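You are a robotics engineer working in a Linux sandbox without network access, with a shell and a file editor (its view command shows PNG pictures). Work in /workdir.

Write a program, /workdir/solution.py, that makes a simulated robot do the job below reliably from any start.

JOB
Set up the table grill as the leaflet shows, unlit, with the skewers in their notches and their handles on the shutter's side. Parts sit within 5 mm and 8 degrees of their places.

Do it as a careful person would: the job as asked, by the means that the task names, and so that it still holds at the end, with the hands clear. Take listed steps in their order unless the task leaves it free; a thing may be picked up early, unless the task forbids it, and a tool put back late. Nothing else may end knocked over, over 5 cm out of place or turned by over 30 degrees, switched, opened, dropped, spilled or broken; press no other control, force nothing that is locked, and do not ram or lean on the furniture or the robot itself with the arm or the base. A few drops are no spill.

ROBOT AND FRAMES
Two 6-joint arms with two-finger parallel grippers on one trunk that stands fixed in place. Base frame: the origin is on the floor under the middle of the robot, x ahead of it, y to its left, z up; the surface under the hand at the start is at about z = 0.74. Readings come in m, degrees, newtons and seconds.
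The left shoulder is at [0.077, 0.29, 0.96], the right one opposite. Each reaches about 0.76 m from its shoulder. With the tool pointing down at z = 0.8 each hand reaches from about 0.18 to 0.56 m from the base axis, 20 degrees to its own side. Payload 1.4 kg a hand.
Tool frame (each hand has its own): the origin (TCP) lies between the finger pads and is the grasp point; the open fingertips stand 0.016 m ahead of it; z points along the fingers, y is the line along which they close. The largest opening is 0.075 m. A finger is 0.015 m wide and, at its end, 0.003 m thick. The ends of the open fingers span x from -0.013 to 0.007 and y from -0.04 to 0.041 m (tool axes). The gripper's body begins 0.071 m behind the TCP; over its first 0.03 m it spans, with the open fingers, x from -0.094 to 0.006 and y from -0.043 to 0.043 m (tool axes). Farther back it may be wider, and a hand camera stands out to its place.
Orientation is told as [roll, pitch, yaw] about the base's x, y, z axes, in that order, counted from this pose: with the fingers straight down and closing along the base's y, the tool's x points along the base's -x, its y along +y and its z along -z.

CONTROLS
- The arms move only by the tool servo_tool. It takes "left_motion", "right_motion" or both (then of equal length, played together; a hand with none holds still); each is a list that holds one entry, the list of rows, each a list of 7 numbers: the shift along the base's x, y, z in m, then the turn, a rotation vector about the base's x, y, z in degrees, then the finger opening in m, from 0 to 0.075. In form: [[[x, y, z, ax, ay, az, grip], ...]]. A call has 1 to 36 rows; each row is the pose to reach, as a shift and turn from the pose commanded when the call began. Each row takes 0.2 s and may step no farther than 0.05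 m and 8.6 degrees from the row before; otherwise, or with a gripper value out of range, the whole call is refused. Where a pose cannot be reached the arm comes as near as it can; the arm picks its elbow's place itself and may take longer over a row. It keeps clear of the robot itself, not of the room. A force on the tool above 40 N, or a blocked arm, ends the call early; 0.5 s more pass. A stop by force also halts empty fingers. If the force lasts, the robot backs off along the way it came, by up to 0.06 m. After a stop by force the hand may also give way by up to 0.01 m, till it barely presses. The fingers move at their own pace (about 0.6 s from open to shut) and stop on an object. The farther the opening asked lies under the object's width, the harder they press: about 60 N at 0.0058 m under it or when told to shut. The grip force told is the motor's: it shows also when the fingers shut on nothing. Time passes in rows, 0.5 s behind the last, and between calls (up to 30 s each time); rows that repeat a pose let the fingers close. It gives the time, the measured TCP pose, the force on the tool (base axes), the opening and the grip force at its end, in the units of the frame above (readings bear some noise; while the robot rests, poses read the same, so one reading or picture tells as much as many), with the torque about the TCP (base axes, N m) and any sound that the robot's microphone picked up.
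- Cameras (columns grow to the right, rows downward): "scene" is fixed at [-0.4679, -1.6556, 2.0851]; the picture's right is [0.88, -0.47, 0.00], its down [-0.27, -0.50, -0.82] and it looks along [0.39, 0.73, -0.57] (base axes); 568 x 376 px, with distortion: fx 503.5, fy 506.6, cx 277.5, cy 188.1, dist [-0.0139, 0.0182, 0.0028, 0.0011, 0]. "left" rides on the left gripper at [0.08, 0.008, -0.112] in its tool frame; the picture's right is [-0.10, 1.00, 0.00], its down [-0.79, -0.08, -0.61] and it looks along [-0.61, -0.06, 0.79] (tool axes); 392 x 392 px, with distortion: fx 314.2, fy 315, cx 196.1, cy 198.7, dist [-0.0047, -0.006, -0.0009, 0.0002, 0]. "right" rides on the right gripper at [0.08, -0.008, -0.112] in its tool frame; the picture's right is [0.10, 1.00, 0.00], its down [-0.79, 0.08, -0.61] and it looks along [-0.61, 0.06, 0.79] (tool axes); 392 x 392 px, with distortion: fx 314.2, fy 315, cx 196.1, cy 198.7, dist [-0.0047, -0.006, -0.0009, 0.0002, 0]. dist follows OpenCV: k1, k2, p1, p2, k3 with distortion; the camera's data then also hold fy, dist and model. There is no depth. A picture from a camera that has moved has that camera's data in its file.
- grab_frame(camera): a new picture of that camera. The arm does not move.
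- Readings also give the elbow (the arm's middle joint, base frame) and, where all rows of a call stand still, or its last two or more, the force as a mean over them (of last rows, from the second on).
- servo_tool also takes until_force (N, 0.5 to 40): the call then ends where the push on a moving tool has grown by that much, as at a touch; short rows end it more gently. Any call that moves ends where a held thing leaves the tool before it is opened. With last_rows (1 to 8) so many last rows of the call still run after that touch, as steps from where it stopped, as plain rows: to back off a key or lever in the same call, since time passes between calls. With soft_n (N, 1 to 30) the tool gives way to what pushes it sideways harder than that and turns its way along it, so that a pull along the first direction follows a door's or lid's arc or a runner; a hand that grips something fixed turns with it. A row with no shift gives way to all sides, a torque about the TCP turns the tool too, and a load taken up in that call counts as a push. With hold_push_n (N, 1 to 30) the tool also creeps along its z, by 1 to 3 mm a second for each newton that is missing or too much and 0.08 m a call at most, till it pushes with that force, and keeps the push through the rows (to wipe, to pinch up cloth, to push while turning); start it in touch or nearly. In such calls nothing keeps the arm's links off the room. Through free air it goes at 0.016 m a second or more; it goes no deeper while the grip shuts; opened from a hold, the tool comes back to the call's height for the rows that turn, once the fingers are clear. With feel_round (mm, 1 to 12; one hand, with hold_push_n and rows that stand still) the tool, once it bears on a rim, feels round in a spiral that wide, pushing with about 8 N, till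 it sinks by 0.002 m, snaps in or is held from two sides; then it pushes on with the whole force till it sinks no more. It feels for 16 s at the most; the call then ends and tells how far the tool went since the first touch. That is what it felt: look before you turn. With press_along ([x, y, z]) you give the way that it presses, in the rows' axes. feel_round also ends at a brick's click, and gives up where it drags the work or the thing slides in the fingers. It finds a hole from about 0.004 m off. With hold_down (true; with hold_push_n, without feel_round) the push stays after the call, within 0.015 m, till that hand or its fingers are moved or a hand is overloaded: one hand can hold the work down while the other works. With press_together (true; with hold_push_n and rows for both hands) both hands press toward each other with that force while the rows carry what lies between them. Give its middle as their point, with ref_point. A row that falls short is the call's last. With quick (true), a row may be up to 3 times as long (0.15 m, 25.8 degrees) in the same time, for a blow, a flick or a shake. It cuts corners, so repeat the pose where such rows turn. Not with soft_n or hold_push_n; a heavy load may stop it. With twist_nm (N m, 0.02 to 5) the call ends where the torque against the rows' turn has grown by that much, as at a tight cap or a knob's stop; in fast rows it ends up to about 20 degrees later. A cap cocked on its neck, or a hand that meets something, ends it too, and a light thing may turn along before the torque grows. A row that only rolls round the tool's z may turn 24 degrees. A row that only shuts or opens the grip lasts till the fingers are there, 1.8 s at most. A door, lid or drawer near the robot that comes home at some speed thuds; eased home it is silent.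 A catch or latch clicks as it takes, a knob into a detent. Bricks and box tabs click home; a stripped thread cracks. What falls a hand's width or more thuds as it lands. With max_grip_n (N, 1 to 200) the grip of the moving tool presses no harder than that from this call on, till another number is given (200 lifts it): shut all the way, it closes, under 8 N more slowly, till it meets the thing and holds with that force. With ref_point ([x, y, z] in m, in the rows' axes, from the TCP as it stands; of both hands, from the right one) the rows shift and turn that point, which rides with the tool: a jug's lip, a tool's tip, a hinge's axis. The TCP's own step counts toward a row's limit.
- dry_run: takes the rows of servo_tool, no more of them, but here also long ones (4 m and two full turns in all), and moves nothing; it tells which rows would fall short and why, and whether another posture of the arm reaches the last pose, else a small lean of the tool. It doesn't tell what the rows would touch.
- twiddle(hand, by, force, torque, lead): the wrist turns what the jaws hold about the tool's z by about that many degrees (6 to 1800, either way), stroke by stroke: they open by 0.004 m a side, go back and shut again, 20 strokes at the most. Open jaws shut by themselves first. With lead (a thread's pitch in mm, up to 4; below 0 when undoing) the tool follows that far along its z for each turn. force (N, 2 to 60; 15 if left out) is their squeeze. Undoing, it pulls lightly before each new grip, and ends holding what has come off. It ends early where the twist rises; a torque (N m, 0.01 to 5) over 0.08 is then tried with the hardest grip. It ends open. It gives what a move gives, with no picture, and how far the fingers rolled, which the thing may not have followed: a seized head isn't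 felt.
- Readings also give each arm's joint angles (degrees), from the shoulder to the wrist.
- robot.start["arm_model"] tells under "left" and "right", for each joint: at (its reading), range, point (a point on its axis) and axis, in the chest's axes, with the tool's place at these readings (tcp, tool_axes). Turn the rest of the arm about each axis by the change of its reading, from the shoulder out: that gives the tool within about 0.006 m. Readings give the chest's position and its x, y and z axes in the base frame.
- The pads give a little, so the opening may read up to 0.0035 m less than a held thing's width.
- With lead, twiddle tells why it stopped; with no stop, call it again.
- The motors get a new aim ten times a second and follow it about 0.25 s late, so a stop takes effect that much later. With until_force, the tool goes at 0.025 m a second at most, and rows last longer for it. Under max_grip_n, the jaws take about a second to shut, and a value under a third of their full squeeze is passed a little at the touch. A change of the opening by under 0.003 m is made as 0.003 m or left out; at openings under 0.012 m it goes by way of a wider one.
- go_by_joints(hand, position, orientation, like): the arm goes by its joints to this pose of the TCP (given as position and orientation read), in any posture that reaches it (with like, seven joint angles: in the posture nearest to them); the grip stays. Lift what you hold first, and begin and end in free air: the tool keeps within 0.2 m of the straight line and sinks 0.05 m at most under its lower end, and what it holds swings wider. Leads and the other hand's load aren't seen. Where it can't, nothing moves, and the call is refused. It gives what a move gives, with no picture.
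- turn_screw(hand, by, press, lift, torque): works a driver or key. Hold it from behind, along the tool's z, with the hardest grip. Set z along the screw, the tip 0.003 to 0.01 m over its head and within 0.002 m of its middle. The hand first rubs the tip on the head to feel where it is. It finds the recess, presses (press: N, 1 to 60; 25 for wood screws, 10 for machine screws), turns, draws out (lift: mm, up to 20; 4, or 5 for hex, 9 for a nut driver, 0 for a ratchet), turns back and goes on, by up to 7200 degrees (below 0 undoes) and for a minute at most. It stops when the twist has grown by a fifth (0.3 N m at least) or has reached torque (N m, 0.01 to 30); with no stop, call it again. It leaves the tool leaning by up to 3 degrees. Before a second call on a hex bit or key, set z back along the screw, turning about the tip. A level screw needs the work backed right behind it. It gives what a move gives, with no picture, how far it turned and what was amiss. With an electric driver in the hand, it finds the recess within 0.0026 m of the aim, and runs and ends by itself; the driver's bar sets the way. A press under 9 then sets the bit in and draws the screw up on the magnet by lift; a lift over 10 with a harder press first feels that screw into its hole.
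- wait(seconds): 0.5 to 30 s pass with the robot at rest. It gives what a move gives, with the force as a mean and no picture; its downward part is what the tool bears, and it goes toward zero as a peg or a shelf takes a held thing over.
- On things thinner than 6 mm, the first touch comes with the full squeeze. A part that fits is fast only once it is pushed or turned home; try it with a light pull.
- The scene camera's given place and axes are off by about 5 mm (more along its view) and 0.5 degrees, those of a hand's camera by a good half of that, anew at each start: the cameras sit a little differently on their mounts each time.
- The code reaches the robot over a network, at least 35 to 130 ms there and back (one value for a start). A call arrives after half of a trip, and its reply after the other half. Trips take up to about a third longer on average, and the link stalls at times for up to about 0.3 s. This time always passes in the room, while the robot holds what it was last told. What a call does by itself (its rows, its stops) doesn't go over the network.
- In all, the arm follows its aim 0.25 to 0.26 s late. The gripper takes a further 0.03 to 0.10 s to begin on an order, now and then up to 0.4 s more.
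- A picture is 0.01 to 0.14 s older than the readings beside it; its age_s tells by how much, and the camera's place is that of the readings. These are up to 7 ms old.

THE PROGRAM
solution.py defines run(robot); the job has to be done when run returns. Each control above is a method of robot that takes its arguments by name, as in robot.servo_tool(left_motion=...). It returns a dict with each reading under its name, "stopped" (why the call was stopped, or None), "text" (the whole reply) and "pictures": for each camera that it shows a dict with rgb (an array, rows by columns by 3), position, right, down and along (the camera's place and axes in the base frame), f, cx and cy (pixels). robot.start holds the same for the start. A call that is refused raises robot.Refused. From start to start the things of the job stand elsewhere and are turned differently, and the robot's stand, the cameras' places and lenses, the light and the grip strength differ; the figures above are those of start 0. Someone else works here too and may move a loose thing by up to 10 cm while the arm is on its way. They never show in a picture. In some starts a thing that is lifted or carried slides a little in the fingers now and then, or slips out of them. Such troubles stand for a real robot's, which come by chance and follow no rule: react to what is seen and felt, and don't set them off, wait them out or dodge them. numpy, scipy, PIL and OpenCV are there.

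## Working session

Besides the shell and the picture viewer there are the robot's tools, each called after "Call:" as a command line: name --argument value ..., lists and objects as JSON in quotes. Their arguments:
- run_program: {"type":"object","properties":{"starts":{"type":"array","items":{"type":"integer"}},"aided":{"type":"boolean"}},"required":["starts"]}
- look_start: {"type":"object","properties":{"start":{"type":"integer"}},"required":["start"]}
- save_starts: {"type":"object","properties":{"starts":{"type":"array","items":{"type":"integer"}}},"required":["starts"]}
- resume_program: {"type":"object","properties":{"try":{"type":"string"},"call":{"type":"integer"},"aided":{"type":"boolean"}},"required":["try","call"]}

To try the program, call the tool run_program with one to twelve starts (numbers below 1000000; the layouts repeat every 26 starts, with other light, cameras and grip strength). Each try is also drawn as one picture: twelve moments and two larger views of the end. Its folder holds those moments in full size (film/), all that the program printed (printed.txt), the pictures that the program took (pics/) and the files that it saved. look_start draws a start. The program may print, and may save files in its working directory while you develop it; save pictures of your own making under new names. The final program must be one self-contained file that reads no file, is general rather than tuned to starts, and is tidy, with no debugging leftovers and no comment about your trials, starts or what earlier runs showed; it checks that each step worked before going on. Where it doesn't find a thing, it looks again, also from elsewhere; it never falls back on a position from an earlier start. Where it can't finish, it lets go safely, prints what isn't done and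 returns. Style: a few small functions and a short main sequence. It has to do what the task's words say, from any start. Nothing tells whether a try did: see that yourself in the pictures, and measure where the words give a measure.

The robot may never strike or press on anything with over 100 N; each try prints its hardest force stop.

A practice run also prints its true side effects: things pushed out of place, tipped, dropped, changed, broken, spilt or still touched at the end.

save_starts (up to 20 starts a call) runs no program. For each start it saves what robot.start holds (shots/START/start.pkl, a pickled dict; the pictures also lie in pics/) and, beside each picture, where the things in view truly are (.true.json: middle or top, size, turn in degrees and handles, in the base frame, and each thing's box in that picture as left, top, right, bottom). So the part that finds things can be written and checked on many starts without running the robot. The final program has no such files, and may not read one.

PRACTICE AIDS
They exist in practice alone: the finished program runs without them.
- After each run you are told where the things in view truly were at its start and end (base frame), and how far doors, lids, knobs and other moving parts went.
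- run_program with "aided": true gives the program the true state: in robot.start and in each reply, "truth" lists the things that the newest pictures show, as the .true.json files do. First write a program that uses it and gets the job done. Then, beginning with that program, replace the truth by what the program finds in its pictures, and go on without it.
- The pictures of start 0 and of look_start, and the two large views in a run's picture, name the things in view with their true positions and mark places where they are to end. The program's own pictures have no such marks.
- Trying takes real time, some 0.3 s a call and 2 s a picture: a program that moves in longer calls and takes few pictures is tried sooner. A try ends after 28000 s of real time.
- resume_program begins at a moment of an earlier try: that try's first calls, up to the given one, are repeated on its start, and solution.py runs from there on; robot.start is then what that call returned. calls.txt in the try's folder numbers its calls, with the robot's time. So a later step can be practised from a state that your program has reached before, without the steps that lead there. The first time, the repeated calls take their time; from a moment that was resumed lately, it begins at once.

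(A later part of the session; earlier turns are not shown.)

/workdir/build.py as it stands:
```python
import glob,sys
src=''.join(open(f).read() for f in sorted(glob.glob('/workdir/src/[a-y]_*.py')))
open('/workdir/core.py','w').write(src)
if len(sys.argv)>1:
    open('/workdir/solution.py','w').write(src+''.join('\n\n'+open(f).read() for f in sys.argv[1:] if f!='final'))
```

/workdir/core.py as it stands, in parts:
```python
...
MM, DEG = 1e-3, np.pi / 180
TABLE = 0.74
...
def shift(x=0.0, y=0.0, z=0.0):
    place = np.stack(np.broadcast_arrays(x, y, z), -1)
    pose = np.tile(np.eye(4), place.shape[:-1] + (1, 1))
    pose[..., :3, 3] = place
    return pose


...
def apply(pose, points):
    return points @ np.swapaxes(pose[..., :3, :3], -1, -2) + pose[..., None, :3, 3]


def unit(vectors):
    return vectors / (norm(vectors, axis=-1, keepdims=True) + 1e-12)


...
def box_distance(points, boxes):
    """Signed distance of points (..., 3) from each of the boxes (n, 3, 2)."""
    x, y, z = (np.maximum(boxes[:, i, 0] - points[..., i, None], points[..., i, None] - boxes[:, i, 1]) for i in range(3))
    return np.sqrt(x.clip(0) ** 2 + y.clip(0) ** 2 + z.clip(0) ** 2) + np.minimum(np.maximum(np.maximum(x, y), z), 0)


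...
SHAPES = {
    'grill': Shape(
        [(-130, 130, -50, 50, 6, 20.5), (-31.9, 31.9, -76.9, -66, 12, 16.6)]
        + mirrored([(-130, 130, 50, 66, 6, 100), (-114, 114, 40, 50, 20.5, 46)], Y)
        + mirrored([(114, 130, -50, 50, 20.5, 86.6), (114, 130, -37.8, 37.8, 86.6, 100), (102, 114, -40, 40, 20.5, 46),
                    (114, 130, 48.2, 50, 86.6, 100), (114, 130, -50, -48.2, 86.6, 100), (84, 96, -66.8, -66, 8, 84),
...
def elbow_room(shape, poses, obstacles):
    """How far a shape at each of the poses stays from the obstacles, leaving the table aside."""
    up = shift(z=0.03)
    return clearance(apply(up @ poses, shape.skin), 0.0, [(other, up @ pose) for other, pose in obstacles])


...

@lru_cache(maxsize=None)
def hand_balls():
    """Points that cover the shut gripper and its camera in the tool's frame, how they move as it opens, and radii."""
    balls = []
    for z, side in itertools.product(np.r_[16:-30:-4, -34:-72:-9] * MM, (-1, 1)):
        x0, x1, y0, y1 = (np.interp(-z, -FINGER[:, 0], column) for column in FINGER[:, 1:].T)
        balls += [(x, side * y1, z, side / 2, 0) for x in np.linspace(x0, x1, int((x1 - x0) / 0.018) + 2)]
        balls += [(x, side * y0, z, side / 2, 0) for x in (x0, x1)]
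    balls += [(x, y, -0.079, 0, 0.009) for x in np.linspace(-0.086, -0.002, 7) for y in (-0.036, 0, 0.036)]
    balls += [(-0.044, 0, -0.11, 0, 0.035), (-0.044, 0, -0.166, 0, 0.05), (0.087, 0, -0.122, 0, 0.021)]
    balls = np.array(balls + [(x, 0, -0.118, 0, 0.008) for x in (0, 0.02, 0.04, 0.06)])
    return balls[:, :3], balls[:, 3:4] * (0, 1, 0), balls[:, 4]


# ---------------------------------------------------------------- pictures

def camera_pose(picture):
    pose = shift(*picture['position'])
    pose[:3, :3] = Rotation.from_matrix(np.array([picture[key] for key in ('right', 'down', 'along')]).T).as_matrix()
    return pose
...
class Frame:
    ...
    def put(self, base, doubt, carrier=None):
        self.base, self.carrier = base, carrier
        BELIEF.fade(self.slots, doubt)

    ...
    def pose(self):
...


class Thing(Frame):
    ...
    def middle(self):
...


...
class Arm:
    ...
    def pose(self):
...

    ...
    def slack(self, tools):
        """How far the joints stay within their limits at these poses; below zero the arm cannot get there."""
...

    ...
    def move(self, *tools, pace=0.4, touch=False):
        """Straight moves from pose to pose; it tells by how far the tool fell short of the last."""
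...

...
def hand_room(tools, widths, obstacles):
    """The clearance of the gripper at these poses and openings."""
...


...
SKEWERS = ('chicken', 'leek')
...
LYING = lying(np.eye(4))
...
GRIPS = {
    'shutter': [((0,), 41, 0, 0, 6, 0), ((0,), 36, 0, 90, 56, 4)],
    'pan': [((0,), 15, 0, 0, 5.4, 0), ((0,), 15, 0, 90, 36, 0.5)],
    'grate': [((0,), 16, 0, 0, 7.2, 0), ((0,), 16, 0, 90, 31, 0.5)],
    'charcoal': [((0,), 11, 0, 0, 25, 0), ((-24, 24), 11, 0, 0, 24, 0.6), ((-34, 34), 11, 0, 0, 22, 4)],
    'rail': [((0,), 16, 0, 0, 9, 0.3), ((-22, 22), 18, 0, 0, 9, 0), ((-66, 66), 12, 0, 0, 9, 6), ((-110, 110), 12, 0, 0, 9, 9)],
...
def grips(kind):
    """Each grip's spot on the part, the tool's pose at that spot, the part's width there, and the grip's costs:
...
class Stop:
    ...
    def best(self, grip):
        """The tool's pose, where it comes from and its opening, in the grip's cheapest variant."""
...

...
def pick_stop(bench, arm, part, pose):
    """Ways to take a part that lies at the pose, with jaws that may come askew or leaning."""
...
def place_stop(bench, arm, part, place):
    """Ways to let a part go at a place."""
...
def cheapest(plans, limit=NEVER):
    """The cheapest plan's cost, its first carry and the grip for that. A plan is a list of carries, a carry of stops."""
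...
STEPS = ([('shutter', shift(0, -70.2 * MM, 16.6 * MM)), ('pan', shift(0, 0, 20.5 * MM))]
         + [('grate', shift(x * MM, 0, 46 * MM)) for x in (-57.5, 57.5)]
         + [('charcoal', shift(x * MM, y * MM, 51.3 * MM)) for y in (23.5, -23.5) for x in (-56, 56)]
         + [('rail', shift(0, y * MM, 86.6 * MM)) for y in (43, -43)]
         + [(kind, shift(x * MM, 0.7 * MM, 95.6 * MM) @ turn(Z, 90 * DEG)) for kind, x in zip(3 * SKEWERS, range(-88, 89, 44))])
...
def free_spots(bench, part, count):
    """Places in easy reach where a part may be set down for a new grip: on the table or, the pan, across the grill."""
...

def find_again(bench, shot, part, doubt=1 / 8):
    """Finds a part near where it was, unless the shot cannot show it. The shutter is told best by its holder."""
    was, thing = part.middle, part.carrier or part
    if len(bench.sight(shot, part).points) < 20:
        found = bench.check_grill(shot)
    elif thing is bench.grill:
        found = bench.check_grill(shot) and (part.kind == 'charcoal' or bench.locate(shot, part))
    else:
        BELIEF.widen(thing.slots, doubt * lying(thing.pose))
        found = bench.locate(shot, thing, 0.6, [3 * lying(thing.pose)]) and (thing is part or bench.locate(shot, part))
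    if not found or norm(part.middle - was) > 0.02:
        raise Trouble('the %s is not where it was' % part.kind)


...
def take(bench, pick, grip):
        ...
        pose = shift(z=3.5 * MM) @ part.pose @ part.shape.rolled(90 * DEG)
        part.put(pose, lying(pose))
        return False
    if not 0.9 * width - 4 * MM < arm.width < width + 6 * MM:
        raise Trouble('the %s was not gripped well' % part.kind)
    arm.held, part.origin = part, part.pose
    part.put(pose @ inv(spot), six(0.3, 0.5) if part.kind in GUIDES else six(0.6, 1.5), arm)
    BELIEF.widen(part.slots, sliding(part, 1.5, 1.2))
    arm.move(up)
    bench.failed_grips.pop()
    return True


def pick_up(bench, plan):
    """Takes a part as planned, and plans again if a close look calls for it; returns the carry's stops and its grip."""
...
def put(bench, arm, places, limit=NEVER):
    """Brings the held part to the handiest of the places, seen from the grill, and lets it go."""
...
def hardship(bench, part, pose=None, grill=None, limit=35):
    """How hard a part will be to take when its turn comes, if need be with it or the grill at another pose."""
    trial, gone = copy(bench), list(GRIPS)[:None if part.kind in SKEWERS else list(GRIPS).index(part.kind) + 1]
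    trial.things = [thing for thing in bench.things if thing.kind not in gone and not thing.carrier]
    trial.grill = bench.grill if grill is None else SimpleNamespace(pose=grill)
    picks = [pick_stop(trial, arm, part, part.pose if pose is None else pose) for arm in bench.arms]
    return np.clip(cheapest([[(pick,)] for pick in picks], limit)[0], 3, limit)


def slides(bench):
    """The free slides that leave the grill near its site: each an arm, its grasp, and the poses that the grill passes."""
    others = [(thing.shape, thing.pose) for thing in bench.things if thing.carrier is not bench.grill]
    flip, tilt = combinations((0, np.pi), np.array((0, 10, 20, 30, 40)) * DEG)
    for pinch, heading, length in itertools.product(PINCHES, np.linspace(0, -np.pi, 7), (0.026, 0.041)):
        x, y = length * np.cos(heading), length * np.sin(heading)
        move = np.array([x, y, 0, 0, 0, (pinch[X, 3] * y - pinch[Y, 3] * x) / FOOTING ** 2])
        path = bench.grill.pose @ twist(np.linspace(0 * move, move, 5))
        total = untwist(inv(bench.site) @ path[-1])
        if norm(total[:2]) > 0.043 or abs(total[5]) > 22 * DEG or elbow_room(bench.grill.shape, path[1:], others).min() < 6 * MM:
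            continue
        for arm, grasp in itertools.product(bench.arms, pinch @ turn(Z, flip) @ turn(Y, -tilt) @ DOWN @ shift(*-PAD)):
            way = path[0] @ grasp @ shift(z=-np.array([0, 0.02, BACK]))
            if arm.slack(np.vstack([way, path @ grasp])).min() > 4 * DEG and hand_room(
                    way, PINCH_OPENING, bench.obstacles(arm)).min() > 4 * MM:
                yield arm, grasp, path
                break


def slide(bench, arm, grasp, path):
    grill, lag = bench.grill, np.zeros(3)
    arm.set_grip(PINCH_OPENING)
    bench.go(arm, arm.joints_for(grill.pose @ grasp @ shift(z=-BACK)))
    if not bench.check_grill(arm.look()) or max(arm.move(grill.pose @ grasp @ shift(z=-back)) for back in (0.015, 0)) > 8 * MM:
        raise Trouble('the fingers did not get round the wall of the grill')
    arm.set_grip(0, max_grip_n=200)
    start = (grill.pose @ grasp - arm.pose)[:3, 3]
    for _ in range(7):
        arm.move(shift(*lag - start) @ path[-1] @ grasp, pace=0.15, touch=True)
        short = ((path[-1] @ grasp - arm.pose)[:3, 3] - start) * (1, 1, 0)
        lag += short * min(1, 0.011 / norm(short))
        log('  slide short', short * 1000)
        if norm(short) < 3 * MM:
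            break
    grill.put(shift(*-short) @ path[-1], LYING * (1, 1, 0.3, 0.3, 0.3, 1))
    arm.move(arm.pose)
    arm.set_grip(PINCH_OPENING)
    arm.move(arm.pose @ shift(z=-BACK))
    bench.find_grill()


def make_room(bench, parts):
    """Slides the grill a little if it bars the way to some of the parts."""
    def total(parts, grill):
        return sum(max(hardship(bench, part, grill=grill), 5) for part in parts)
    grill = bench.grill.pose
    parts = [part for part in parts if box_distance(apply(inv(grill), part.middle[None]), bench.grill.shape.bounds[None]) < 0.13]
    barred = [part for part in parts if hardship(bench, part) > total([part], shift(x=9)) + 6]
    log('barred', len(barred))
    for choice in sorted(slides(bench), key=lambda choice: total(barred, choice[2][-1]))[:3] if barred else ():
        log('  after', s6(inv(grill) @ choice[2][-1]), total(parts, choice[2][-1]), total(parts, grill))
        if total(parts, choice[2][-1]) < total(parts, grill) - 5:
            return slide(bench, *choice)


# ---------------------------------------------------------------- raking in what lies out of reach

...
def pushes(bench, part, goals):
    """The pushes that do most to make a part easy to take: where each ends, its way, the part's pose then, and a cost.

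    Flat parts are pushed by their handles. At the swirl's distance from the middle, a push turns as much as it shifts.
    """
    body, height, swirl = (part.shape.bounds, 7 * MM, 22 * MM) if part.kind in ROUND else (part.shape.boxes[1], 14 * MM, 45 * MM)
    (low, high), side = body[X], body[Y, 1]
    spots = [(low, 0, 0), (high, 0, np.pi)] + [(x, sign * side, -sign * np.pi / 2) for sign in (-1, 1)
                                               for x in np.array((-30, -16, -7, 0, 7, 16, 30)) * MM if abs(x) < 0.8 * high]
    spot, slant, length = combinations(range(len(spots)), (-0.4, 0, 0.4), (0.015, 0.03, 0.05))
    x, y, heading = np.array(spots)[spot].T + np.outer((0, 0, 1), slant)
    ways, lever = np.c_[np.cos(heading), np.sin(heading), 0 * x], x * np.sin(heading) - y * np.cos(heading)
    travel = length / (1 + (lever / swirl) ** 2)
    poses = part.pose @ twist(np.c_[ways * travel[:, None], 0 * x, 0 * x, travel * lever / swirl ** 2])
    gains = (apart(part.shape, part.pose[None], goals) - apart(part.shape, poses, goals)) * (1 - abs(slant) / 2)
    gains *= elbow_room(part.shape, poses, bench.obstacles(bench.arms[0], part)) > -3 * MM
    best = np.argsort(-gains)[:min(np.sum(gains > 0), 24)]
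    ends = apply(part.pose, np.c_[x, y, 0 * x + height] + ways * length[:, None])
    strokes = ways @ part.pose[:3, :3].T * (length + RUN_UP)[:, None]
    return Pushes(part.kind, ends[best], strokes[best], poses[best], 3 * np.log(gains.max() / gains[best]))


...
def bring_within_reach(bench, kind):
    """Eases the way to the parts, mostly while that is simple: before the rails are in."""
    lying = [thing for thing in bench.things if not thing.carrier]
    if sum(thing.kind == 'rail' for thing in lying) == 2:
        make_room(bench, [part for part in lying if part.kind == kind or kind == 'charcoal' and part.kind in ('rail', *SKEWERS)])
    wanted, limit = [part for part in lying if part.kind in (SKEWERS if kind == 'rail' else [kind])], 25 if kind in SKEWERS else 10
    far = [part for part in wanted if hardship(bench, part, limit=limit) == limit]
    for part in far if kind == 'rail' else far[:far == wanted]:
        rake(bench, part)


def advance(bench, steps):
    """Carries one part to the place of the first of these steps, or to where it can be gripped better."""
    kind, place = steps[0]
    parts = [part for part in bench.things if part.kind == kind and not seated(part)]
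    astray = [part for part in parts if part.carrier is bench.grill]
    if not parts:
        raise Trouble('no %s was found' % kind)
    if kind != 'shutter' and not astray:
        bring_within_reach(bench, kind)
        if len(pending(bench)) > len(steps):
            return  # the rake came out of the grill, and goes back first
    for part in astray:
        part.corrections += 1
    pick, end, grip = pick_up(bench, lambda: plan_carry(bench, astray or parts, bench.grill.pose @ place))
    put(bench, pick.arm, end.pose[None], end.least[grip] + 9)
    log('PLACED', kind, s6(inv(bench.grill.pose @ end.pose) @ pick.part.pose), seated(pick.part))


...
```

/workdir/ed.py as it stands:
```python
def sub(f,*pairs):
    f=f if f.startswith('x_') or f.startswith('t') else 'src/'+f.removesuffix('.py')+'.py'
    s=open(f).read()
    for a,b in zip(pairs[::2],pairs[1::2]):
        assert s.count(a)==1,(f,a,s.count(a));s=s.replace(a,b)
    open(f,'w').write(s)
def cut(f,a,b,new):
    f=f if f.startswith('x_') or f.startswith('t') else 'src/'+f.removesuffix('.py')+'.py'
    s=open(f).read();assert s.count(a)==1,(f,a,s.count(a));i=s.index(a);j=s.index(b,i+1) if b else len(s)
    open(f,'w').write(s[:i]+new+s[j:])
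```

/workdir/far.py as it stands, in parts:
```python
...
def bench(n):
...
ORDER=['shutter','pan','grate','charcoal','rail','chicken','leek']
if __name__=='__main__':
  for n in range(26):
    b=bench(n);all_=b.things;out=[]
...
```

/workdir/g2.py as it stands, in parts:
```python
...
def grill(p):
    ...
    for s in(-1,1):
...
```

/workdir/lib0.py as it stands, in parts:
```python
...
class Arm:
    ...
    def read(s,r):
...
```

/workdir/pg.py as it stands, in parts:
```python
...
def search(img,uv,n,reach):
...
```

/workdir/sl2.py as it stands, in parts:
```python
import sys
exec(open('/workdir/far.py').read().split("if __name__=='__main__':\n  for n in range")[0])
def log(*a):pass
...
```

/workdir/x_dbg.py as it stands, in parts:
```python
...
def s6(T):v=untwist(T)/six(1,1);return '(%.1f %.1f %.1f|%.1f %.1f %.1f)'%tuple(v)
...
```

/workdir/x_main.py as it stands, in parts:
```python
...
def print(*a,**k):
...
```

```bash
cd /workdir; cat > /tmp/e5.py <<'EOF'
from ed import *
sub('i_slide','def slides(bench):','''@lru_cache(maxsize=None)
def front_row():
    """For each place in the front row of charcoal, the tool's poses over it that keep off the walls, seen from the grill."""
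    (spots, holds, _, costs, _), grill = grips('charcoal'), shift(z=TABLE)
    poses = [shift(z=11 * MM) @ place @ (spots @ holds)[costs < 3] for _, place in STEPS[6:8]]
    return [tools[hand_room(grill @ tools, 29 * MM, [(SHAPES['grill'], grill)]) > 0] for tools in poses]


def strain(bench, grill):
    """A cost that grows with every bit by which the grill, at this pose, is too far off for laying the front row."""
    nearer = shift(x=-np.arange(24)[:, None] * 4 * MM) @ grill
    return 2 * sum(np.all([arm.slack(nearer @ tools) < 5 * DEG for arm in bench.arms], (0, 2)).sum() for tools in front_row())


def in_the_way(bench, thing, path):
    return elbow_room(bench.grill.shape, path[1:], [(thing.shape, thing.pose)]).min() < 6 * MM


def slides(bench):''',
'''    """The free slides that leave the grill near its site: each an arm, its grasp, and the poses that the grill passes."""
    others = [(thing.shape, thing.pose) for thing in bench.things if thing.carrier is not bench.grill]
''','''    """The slides that meet nothing but charcoal and end near the grill's site: each an arm, its grasp, and the grill's path."""
    others = [thing for thing in bench.things if thing.carrier is not bench.grill and thing.kind != 'charcoal']
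''','(0.026, 0.041)','(0.022, 0.038)',
"elbow_room(bench.grill.shape, path[1:], others).min() < 6 * MM:","any(in_the_way(bench, thing, path) for thing in others):",
"        if norm(short) < 3 * MM:","        if norm(short) < 3 * MM or norm(arm.force[:2]) > 27:",
"log('  slide short', short * 1000)","log('  slide short', short * 1000, arm.force)",
"    gains *= elbow_room(","    gains *= (spot > 1) | (length < 0.02)  # pushed end on for long, a part swerves\n    gains *= elbow_room(")
cut('i_slide','def make_room(','# ---------------------------------------------------------------- raking','''def set_aside(bench, part, path):
    """Carries a part out of the grill's path."""
    def plan():
        picks = [pick_stop(bench, arm, part, part.pose) for arm in bench.arms]
        return cheapest([[(pick, place_stop(bench, pick.arm, part, spot))] for pick in picks for spot in spots[:8]])[1:]
    spots = free_spots(bench, part, 100)
    spots = spots[elbow_room(part.shape, spots, [(bench.grill.shape, pose) for pose in path]) > 0.028]
    pick, end, _ = pick_up(bench, plan)
    put(bench, pick.arm, end.pose[None])


def make_room(bench, parts):
    """Slides the grill a little if it bars the way to some of the parts or stands too far off; tells whether it did."""
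    def total(parts, path):
        costs = [hardship(bench, part) + 1 if in_the_way(bench, part, path) else hardship(bench, part, grill=path[-1])
                 for part in parts]
        return sum(costs) + strain(bench, path[-1])
    stay = np.array([bench.grill.pose] * 2)
    parts = [part for part in parts if box_distance(apply(inv(stay[0]), part.middle[None]), bench.grill.shape.bounds[None]) < 0.13]
    barred = [part for part in parts if hardship(bench, part) > hardship(bench, part, grill=shift(x=9)) + 6]
    log('barred', len(barred), 'strain', strain(bench, stay[0]))
    if barred or strain(bench, stay[0]) > 8:
        for arm, grasp, path in sorted(slides(bench), key=lambda choice: total(barred, choice[2]))[:3]:
            log('  after', s6(inv(stay[0]) @ path[-1]), total(parts, path), total(parts, stay), strain(bench, path[-1]))
            if total(parts, path) < total(parts, stay) - 5:
                for thing in bench.things:
                    if not thing.carrier and in_the_way(bench, thing, path):
                        set_aside(bench, thing, path)
                slide(bench, arm, grasp, path)
                return True


''')
sub('i_slide',"limit)[0], 3, limit)","limit)[0], 5, limit)")
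sub('j_main','''    """Eases the way to the parts, mostly while that is simple: before the rails are in."""
    lying = [thing for thing in bench.things if not thing.carrier]
    if sum(thing.kind == 'rail' for thing in lying) == 2:
        make_room(bench, [part for part in lying if part.kind == kind or kind == 'charcoal' and part.kind in ('rail', *SKEWERS)])
    wanted, limit = [part for part in lying if''','''    """Eases the way to the parts while that is simple: the grill slides best empty, and a free rail rakes best."""
    loose = [thing for thing in bench.things if thing.kind in GRIPS and thing.kind != 'shutter' and not thing.carrier]
    for _ in range(3 * (sum(part.kind == 'rail' for part in loose) == 2)):
        if not make_room(bench, [part for part in loose if kind in ('shutter', part.kind)]):
            break
    wanted, limit = [part for part in loose if''',
"    if kind != 'shutter' and not astray:","    if not astray:")
sub('h_hand',"    arm.move(up)\n","    arm.move(up if part.origin[Z, 3] > TABLE + 0.01 or arm.slack(up) > 5 * DEG else drawn_in(arm, up))\n",
"def find_again(",'''def drawn_in(arm, tool):
    """A pose a little nearer to the arm's foot, for a lift at full stretch."""
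    return shift(*12 * MM * unit((arm.foot.base - tool)[:2, 3])) @ tool


def find_again(''')
EOF
PYTHONPATH=. python /tmp/e5.py; python build.py; grep -n "hardship(" src/*.py
cat > sl3.py <<'EOF'
import sys
exec(open('/workdir/far.py').read().split("if __name__=='__main__':\n  for n in range")[0])
def log(*a):
    if a[0] in('barred','  after'):print('    ',*a,flush=True)
def slide(b,arm,grasp,path):print('   SLIDE',arm.side,s6(inv(b.site)@path[-1]));b.grill.put(path[-1],LYING)
_sa=set_aside
def set_aside(b,p,path):_sa(b,p,path);print('   ASIDE',p.middle*1000)
for n in map(int,sys.argv[1:]):
    out=[];b=bench(n);t=time.time();print(n)
    bring_within_reach(b,'shutter')
    print('  ',[(p.kind,round(float(h),1)) for p in b.things if p.kind in GRIPS and (h:=hardship(b,p))>6],'%.0fs'%(time.time()-t),flush=True)
EOF
export OMP_NUM_THREADS=1; (timeout 550 python sl3.py 8 23 13 1 > /tmp/c0.txt 2>&1 & timeout 550 python sl3.py 16 11 15 24 > /tmp/c1.txt 2>&1; wait); cat /tmp/c0.txt /tmp/c1.txt
```

```text
src/i_slide.py:11:def hardship(bench, part, pose=None, grill=None, limit=35):
src/i_slide.py:93:        costs = [hardship(bench, part) + 1 if in_the_way(bench, part, path) else hardship(bench, part, grill=path[-1])
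src/i_slide.py:98:    barred = [part for part in parts if hardship(bench, part) > hardship(bench, part, grill=shift(x=9)) + 6]
src/i_slide.py:136:    poses = np.array(list(itertools.islice((pose for pose in poses if hardship(bench, part, pose, limit=5.5) < 5.5), 8)))
src/i_slide.py:201:        if hardship(bench, part, limit=8) < 8:
src/j_main.py:17:    far = [part for part in wanted if hardship(bench, part, limit=limit) == limit]
8
     barred 0 strain 42
       after (19.0 -32.9 0.0|0.0 0.0 -10.8) 44.131534576416016 76.13153457641602 8
   ASIDE [446.089 369.578 751.5  ]
   ASIDE [583.777 390.655 751.5  ]
   SLIDE right (19.0 -32.9 0.0|0.0 0.0 -10.8)
     barred 0 strain 8
   [('leek', 6.5), ('chicken', 14.1)] 23s
23
     barred 0 strain 40
       after (0.0 -38.0 0.0|0.0 0.0 21.5) 101.0 140.0 0
   ASIDE [447.608 475.473 751.5  ]
   SLIDE left (0.0 -38.0 0.0|0.0 0.0 21.5)
     barred 0 strain 0
   [('charcoal', 35.0), ('leek', 35.0)] 33s
13
     barred 0 strain 0
   [('chicken', 7.1)] 3s
1
     barred 1 strain 0
       after (11.0 -19.1 0.0|0.0 0.0 15.3) 26.0 55.0 0
   ASIDE [292.342 457.667 751.5  ]
   SLIDE left (11.0 -19.1 0.0|0.0 0.0 15.3)
     barred 0 strain 0
   [] 74s
16
     barred 0 strain 42
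       after (0.0 -22.0 0.0|0.0 0.0 -12.4) 72.0 97.0 16
   ASIDE [422.412 353.048 751.5  ]
   SLIDE right (0.0 -22.0 0.0|0.0 0.0 -12.4)
     barred 0 strain 16
       after (-11.0 -19.1 0.0|0.0 0.0 16.4) 64.0 76.0 4
   SLIDE left (-14.8 -38.2 0.0|0.0 0.0 4.0)
     barred 0 strain 4
   [('charcoal', 35.0), ('leek', 35.0)] 40s
11
     barred 1 strain 0
       after (11.0 -19.1 0.0|0.0 0.0 -16.4) 31.234603881835938 56.88896942138672 0
   SLIDE left (11.0 -19.1 0.0|0.0 0.0 -16.4)
     barred 0 strain 0
   [('charcoal', 9.4), ('leek', 6.9)] 93s
15
     barred 1 strain 0
       after (-32.9 -19.0 0.0|0.0 0.0 -2.7) 25.0 55.0 0
   SLIDE left (-32.9 -19.0 0.0|0.0 0.0 -2.7)
     barred 0 strain 0
   [] 54s
24
     barred 1 strain 0
       after (-38.0 0.0 0.0|0.0 0.0 -15.6) 26.0 55.0 0
   ASIDE [321.16  294.416 751.5  ]
   SLIDE left (-38.0 0.0 0.0|0.0 0.0 -15.6)
     barred 0 strain 0
   [] 40s
```

```bash
cd /workdir; cat > cs2.py <<'EOF'
import re,glob,numpy as np
np.set_printoptions(precision=1,suppress=True,linewidth=200)
rows=[]
for f in sorted(glob.glob('runs/02[0-5]_start*/log.txt')+glob.glob('runs/019_start*/log.txt')):
    L=open(f).read().split('\n');prev=None;rel=bef=None;w=None;ev=[]
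    for i,l in enumerate(L):
        if 'release (' in l:rel=l
        if 'before release' in l:bef=l
        m=re.search(r'grip 0.0 -> ([\d.]+)',l)
        if m:w=float(m[1])
        if 'inspected charcoal' in l and 'TRUE' in l and bef and any('opened' in x for x in L[max(0,i-40):i]):
            t=re.search(r'TRUE \[(.*?)\] yaw (-?\d+) tilt (\d+)',l);b=re.search(r'TRUE \[(.*?)\] yaw (-?\d+) tilt (\d+)',bef)
            if not b:continue
            T=np.array(t[1].split(),float);B=np.array(b[1].split(),float);r=[float(x) for x in re.findall(r'-?[\d.]+',rel.split('release')[1])]
            rows.append([*T[:2],float(t[2]),float(t[3]),*B,float(b[2]),float(b[3]),r[2],r[3] if abs(r[5])<90 else r[4]*2/np.pi,w]);bef=None
            ev.append('%.0f'%np.hypot(*T[:2])+('y' if abs(float(t[2]))>6.5 else ''))
        if 'FAILED' in l and ev and len(ev)<12 and any('charcoal' in x for x in L[max(0,i-25):i+1]):ev.append('F')
    print(f.split('/')[1],' '.join(ev),end=' | ')
R=np.array(rows);R=R[np.hypot(*(R[:,4:6]-R[:,:2]).T)<15];print();print(len(R))
e=np.hypot(R[:,0],R[:,1]);print('final >3.8',np.mean(e>3.8),'>5',np.mean(e>5),'yaw>6.5',np.mean(abs(R[:,2])>6.5),'any',np.mean((e>3.8)|(abs(R[:,2])>6.5)))
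print('final mean',R[:,:3].mean(0),'sd',R[:,:3].std(0));print('before mean',R[:,4:8].mean(0),'sd',R[:,4:8].std(0));d=R[:,:3]-R[:,[4,5,7]];print('change mean',d.mean(0),'sd',d.std(0))
for lo,hi in((0,5),(5,10),(10,15),(15,30),(30,200)):
    k=(R[:,8]>=lo)&(R[:,8]<hi);print('tilt',lo,hi,k.sum(),'change rms',np.sqrt((d[k]**2).mean(0)),'bad %.2f'%np.mean((e[k]>3.8)|(abs(R[k,2])>6.5)))
for v in np.unique(R[:,9].round()):
    k=R[:,9].round()==v;print('drop',v,k.sum(),'change rms',np.sqrt((d[k]**2).mean(0)),'bad %.2f'%np.mean((e[k]>3.8)|(abs(R[k,2])>6.5)))
np.save('/tmp/R.npy',R)
EOF
python cs2.py
```

```text
019_start33 1 1 1 4 | 019_start35  | 019_start36 1 3 3 4 | 019_start41  | 019_start42 6y F | 019_start43 1 3 2 2 | 019_start44 3 7 F | 019_start45 1 3 2 1 | 019_start46 1 1 2 1 | 019_start47 2 2 2 F 1 | 019_start50 2 0 2 F | 019_start51  | 020_start13  | 020_start16  | 020_start17  | 021_start17  | 021_start9  | 022_start52 2 3 F 3 | 022_start53 2 F 4 | 022_start55 2 1 3 | 022_start57  | 022_start60 1 1 8 3 F | 022_start61 2 1 F 4 | 022_start63 2 1 | 022_start65  | 022_start67 2 F 6 2 | 022_start69 2 3 4y 1 2 | 022_start74 2 0 3 7 2 | 022_start76 3 1 1 F | 023_start79 2 2 3 2 | 023_start81 1 1 0 5 F | 023_start83 2 2 0 3 5 1 F F F F F F | 023_start87 3 2 1 F 2 | 023_start89 2 2 F 2 F F F F F F F F | 023_start91 1 3 5 F F F F 4 2 | 024_start101  | 024_start102 2 1 0 5 1 | 024_start115 1 2 1 F F 4 | 024_start86  | 024_start93 3 2 4 2 | 024_start94 3 F F F F F F F | 025_start101 5 3 4 F 4y F | 025_start112 1y F 1 6 F F F F F F | 025_start120 3 4 4y 4 7 3y 4 F 5 F F F | 025_start127 3 F 2 F F 2 F | 025_start86 4 5y 3 F F | 025_start94 6 F 9 6 4 12 6 2 F F | 
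130
final >3.8 0.23076923076923078 >5 0.13076923076923078 yaw>6.5 0.05384615384615385 any 0.24615384615384617
final mean [0.3 0.7 0.4] sd [2.5 1.9 2.9]
before mean [ 0.1 -0.1  4.6 -0. ] sd [2.3 1.7 3.2 1.1]
change mean [0.1 0.8 0.5] sd [1.5 2.1 2.8]
tilt 0 5 47 change rms [1.9 1.6 2.3] bad 0.21
tilt 5 10 37 change rms [0.9 1.7 1.8] bad 0.16
tilt 10 15 19 change rms [1.  2.3 2. ] bad 0.11
tilt 15 30 17 change rms [1.4 3.4 4.6] bad 0.59
tilt 30 200 10 change rms [1.7 4.  4.7] bad 0.40
drop -1.0 13 change rms [0.7 1.7 1.5] bad 0.08
drop 1.0 8 change rms [1.2 1.6 1. ] bad 0.12
drop 2.0 61 change rms [1.1 2.4 2.4] bad 0.26
drop 4.0 18 change rms [0.8 1.2 1.5] bad 0.06
drop 5.0 1 change rms [0. 6. 1.] bad 1.00
drop 6.0 18 change rms [2.9 2.5 4. ] bad 0.50
drop 7.0 1 change rms [ 4.  7. 12.] bad 1.00
drop 8.0 2 change rms [1.6 3.8 4.5] bad 0.00
drop 11.0 5 change rms [0.6 1.5 3.2] bad 0.00
drop 18.0 3 change rms [0.7 2.5 4.5] bad 0.67
```

```bash
cd /workdir; cat > cs3.py <<'EOF'
import re,glob,numpy as np
np.set_printoptions(precision=1,suppress=True,linewidth=200)
A=[]
for f in sorted(glob.glob('runs/02[2-5]_start*/log.txt')):
    L=open(f).read().split('\n');g=0
    for i,l in enumerate(L):
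        if 'grip 0.0 ->' in l:g=i
        if 'before release' in l and any('opened' in x for x in L[i:i+4]):
            b=re.search(r'TRUE \[(.*?)\] yaw (-?\d+) tilt (\d+)',l)
            if not b:continue
            B=np.array(b[1].split(),float)
            if np.hypot(*B[:2])>15:continue
            pre=[x for x in L[max(0,g-14):g] if 'loc' in x and 'charcoal' in x][-1:]
            seq=[x for x in pre+L[g:i] if 'loc' in x and 'charcoal' in x and 'vs truth [' in x]
            A.append(B)
            if np.hypot(*B[:2])>2.9:
                print(f.split('/')[1][1:].replace('_start',' '),l.split()[0],B[:2],'w',L[g].split()[-1],'t',b[3],'|',' | '.join(x.split()[4]+' '+re.sub(r' +',' ',re.search(r'vs truth (\[.*?\])',x)[1]) for x in seq))
A=np.array(A);print(len(A),np.median(abs(A),0)*1.48)
EOF
python cs3.py
```

```text
22 53 [180] [ 0.9 -3. ] w 22.1 t 12 | 0.96 [ 1.4 -0.4 0.6] | 0.95 [ 1.1 -0.2 -0.3] | 0.92 [-0.2 2. 0.5] | 0.93 [-0.2 0.6 -0.3]
22 55 [282] [-3.  -0.9] w 22.7 t 5 | 1.00 [ 2.7 -1.8 0.9] | 1.00 [ 2.3 -1. -0.3] | 0.86/1.00* [ 4.7 -0.8 0.4] | 0.00*/0.00*/0.00* [3.7 0.3 0. ]
22 60 [305] [9.3 2. ] w 23.8 t 5 | 0.90*/0.97 [-10.7 -5.6 0.8] | 1.00 [-7.5 -1.1 2. ] | 1.00 [-7.2 0.3 1.3] | 0.00*/0.00*/0.00* [-9.3 0.4 1.4]
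22 67 [245] [ 3.6 -2.4] w 21.9 t 99 | 0.97 [ 4. 0.6 -0.1] | 0.97 [-2.1 2.1 -2.8] | 0.95 [-3.5 0.9 -3.7] | 0.91*/0.94 [-3.4 0.5 -2.4]
22 74 [339] [-4.4  1.8] w 22.8 t 1 | 0.98 [-0.8 0.8 0.4] | 0.94 [-3.1 -1. -4.8] | 0.95 [ 2.1 -0. -5.7] | 1.00 [ 2.5 0.1 -5.7]
23 79 [182] [ 1.6 -4. ] w 21.8 t 8 | 1.00 [-1.6 -0.6 0.5] | 0.97 [-2.2 1.1 -0. ] | 1.00 [-2.2 1.6 0.5] | 0.98 [-2.2 1.5 0.4]
23 79 [212] [ 0.2 -4.7] w 21.8 t 9 | 0.99 [ 0.6 -1.6 0.7] | 0.92/1.00* [-0.9 0.2 -2.5] | 1.00 [-2.5 -0.4 -2. ] | 0.88*/0.92 [-1.3 1.8 -1.6]
23 81 [243] [-5.  -1.9] w 21.3 t 1 | 1.00 [ 2.1 -0.8 0.5] | 1.00 [3.1 2. 1.6] | 1.00 [ 2.5 -0.7 -0.1] | 0.00 [5. 1.7 0.5]
23 83 [370] [3.  1.1] w 19.4 t 15 | 0.92 [-0.8 1.4 0.4] | 0.83 [-1.6 -1.5 -2.1] | 0.93 [-4.1 -0.5 -2.4] | 0.93 [-2.4 -1.3 -1.7]
23 87 [292] [-0.   3.1] w 22.6 t 7 | 1.00 [0.1 0.6 0.7] | 0.96 [-0.5 0.2 -1.5] | 1.00 [ 0.1 0. -2.5] | 0.00 [ 1.2 0.5 -2.5]
23 91 [218] [4. 2.] w 21.8 t 14 | 0.93 [ 2.4 -0.4 0.4] | 0.85/0.95* [-0.7 1.2 0.8] | 1.00 [-2.9 0.8 0.1] | 0.92*/0.97 [-1.4 -0. -1.1]
24 102 [178] [ 0.5 -2.9] w 21.5 t 21 | 0.97 [-2. -0.7 0.6] | 0.98 [-0.1 -0.3 -0.8] | 0.92*/0.93 [ 0.7 0.6 -2.9] | 0.90/0.98* [-1.8 0.1 -1.7]
24 102 [289] [-3.6 -2. ] w 19.6 t 6 | 0.89*/0.94 [-1.4 -0.4 0.3] | 0.95 [ 2.7 -2.5 3. ] | 1.00 [3.9 0.2 2.4] | 0.00 [4.1 0.8 1.3]
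24 115 [441] [-4.3 -1.2] w 23.4 t 1 | 0.84/0.98* [ 0.9 -2.3 0.2] | 1.00 [ 2.4 -1.5 1.4] | 1.00 [ 4.2 -0.7 -0.2] | 0.00 [4.9 0.7 0.3]
24 93 [308] [1.8 5. ] w 21.9 t 3 | 0.97 [-0.3 1.3 0.6] | 0.89*/0.94 [-3.9 -0.1 -0.6] | 0.86*/0.93 [-2.3 1. 0.8] | 0.88*/0.92 [-2.8 -0.2 -0.7]
25 101 [611] [4.  0.1] w 21.8 t 14 | 1.00 [-0. -2. 1.4] | 0.95 [ 0.2 -0.6 1. ] | 1.00 [-3.8 0.2 1.3] | 0.00 [-1.7 0.1 1.8]
25 101 [676] [4.  3.1] w 23.5 t 10 | 0.94 [-0.9 0.1 0.4] | 0.97 [-1.5 -0.7 1.9] | 0.93 [-2.4 -0.4 0.5] | 0.97 [-2.2 -1.5 1.3]
25 101 [802] [3.  1.1] w 21.4 t 3 | 1.00 [-2.2 -0.6 1.3] | 1.00 [-1. 1.3 1.5] | 0.95 [-2. 0.5 1.3] | 0.00 [-3. 0.8 1.4]
25 112 [381] [-4.  -2.9] w 22.3 t 71 | 0.90 [-0.1 4.6 -1.5] | 0.97 [-1.1 0.9 -2.7] | 0.98 [ 2.5 3.2 -4.1] | 0.98 [ 4.1 2.6 -3.5]
25 120 [391] [-0.7 -3.5] w 21.0 t 118 | 0.82*/0.90 [ 0.1 -4.4 -0.2] | 0.97 [ 2.3 1.1 -2.2] | 0.92/1.00* [ 1.3 1. -2.7] | 0.89*/0.90 [ 0.9 2.3 -2.2]
25 120 [450] [2.4 1.7] w 21.2 t 20 | 0.85/0.93* [1.3 1.5 0.2] | 0.84*/0.92 [-0. -0.2 1.3] | 0.89*/0.87 [-2.9 -1. 0.8] | 0.91*/0.98 [-2.8 -0.6 1.4]
25 120 [514] [ 4.9 -0.9] w 20.5 t 19 | 0.93 [-1.8 0. 0.1] | 0.83*/0.83/0.91 [-5.5 0.7 -1.6] | 0.75/0.87*/0.89 [-3.1 2.3 -1.4] | 0.90*/0.93 [-4.2 1.9 -0.1]
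25 120 [597] [3.9 1.3] w 23.4 t 8 | 0.98 [-1.1 -1.7 0.6] | 0.93 [-3.4 -1.2 -0.2] | 0.93 [-1.6 -2.4 0.4] | 0.00 [-3.4 -1.3 0. ]
25 120 [714] [4.2 0.9] w 21.6 t 5 | 0.98 [0.7 1.2 1.5] | 1.00 [-2.5 -0.8 0.8] | 0.00 [-2.9 -2.7 -1.5] | 0.00 [-3.9 -2.6 -0.5]
25 86 [172] [-2.  -5.9] w 25.2 t 30 | 0.94 [-0.6 -1.1 0.5] | 0.94 [ 2.4 4.3 -6.8] | 1.00 [ 2.2 5.3 -5.4] | 0.93 [ 2.6 4.7 -5.1]
25 86 [235] [-3.   0.1] w 20.7 t 17 | 0.96 [-0.3 0.8 -0.1] | 1.00 [0.7 1.6 2.3] | 0.97 [ 0.9 1.1 -0.3] | 0.00 [2.1 0.9 1. ]
25 94 [552] [-7.9  0.5] w 23.6 t 8 | 0.80 [12.6 -0.2 -0.6] | 0.88*/0.89 [14.2 1.8 2.9] | 0.87/0.97* [ 8.2 3.4 -3.1] | 0.94 [ 9.7 1.5 -2. ]
25 94 [583] [0.7 3.9] w 23.0 t 5 | 0.87 [ 0.7 -0.2 0.8] | 0.97 [0.9 2.9 0.5] | 0.95 [-2.4 2.3 -1.3] | 0.00 [-1.4 1.4 -1.6]
25 94 [615] [-6.7 -2.1] w 23.4 t 4 | 0.91 [ 6.8 3.8 -0.2] | 0.96 [ 4.4 2.2 -2.5] | 0.98 [ 5. 0.8 -4.5] | 1.00 [ 4.6 1.8 -3.5]
25 94 [644] [-1.7 -3.2] w 23.0 t 12 | 0.85*/0.90 [-1.7 1.8 0.6] | 0.95 [-1.4 3.5 -2.2] | 0.93 [-0.9 2.1 -2.4] | 0.90*/0.93 [ 2.2 2.6 -2.3]
25 94 [677] [-6.3 -1.1] w 21.5 t 0 | 0.91/1.00* [-4.2 -0.8 0.1] | 1.00 [-7.4 1.5 2.9] | 1.00 [-7.9 1.7 -0.5] | 0.00 [ 7.7 -42.5 18.4]
25 94 [711] [-6.3 -1.1] w 22.2 t 0 | 0.88 [-2.4 1. 0.2] | 0.97 [-7.8 -1.7 -6.8] | 0.93 [-6. -0. -0.2] | 0.00 [ 6.6 -44.8 5.2]
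25 94 [745] [2.1 2.8] w 22.0 t 3 | 0.95 [ 0.2 0.6 -3.5] | 1.00 [ 2.1 -0.6 1.1] | 0.00 [-0.7 -0. -1.3] | 0.00 [-0.3 -1.4 -2. ]
102 [1.9 1.6 4.7]
```

```bash
cd /workdir; cat > cs4.py <<'EOF'
import re,glob,numpy as np
np.set_printoptions(precision=1,suppress=True,linewidth=200)
A=[]
for f in sorted(glob.glob('runs/02[2-5]_start*/log.txt')):
    L=open(f).read().split('\n');g=0
    for i,l in enumerate(L):
        if 'grip 0.0 ->' in l:g=i
        if 'before release' in l and any('opened' in x for x in L[i:i+4]):
            b=re.search(r'TRUE \[(.*?)\] yaw (-?\d+) tilt (\d+)',l)
            if not b:continue
            B=np.array(b[1].split(),float)
            if np.hypot(*B[:2])>15:continue
            seq=[x for x in L[g:i] if 'loc' in x and 'charcoal' in x and 'vs truth [' in x]
            pre=[x for x in L[max(0,g-14):g] if 'loc' in x and 'charcoal' in x and 'vs truth [' in x][-1:]
            if len(seq)!=3 or not pre:continue
            ingrill=any('grill' in x and 'loc' in x for x in L[g-6:g])
            r=[float(x) for x in re.findall(r'-?[\d.]+',[x for x in L[g:i] if 'release (' in x][-1].split('release')[1])];sg=1 if abs(r[5])<90 else -1
            mv=np.array([[float(v) for v in re.findall(r'-?[\d.]+',re.search(r'moved \((.*?)\)',x)[1])] for x in seq])
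            e=np.array(re.search(r'vs truth \[(.*?)\]',seq[-1])[1].split(),float)
            if abs(e).max()>15:continue
            A.append([ingrill,*(sg*e[0]-np.r_[np.cumsum(mv[::-1,0])[::-1],0]),*(sg*e[1]-np.r_[np.cumsum(mv[::-1,1])[::-1],0]),B[0],e[0]])
A=np.array(A)
for k in (0,1):
    a=A[A[:,0]==k];print(k,len(a),'x rms: no fit, 1,2,3',np.sqrt((a[:,1:5]**2).mean(0)),'y',np.sqrt((a[:,5:9]**2).mean(0)),'exec',np.sqrt(((a[:,9]+a[:,10])**2).mean()).round(1));print(np.sort(abs(a[:,1]))[-8:],np.sort(abs(a[:,4]))[-8:])
EOF
python cs4.py
```

```text
0 82 x rms: no fit, 1,2,3 [2.5 2.2 2.2 2.2] y [1.1 1.1 1.  1. ] exec 1.1
[3.8 3.9 4.1 4.1 5.  5.1 5.1 9.9] [3.4 3.4 3.7 3.9 4.1 4.9 5.  9.3]
1 18 x rms: no fit, 1,2,3 [4.8 4.3 3.3 3.2] y [1.1 1.3 1.4 1.4] exec 1.1
[ 3.   3.3  3.9  4.6  4.8  5.   5.5 15.9] [2.1 2.2 2.4 3.2 4.1 4.2 4.6 9.7]
```

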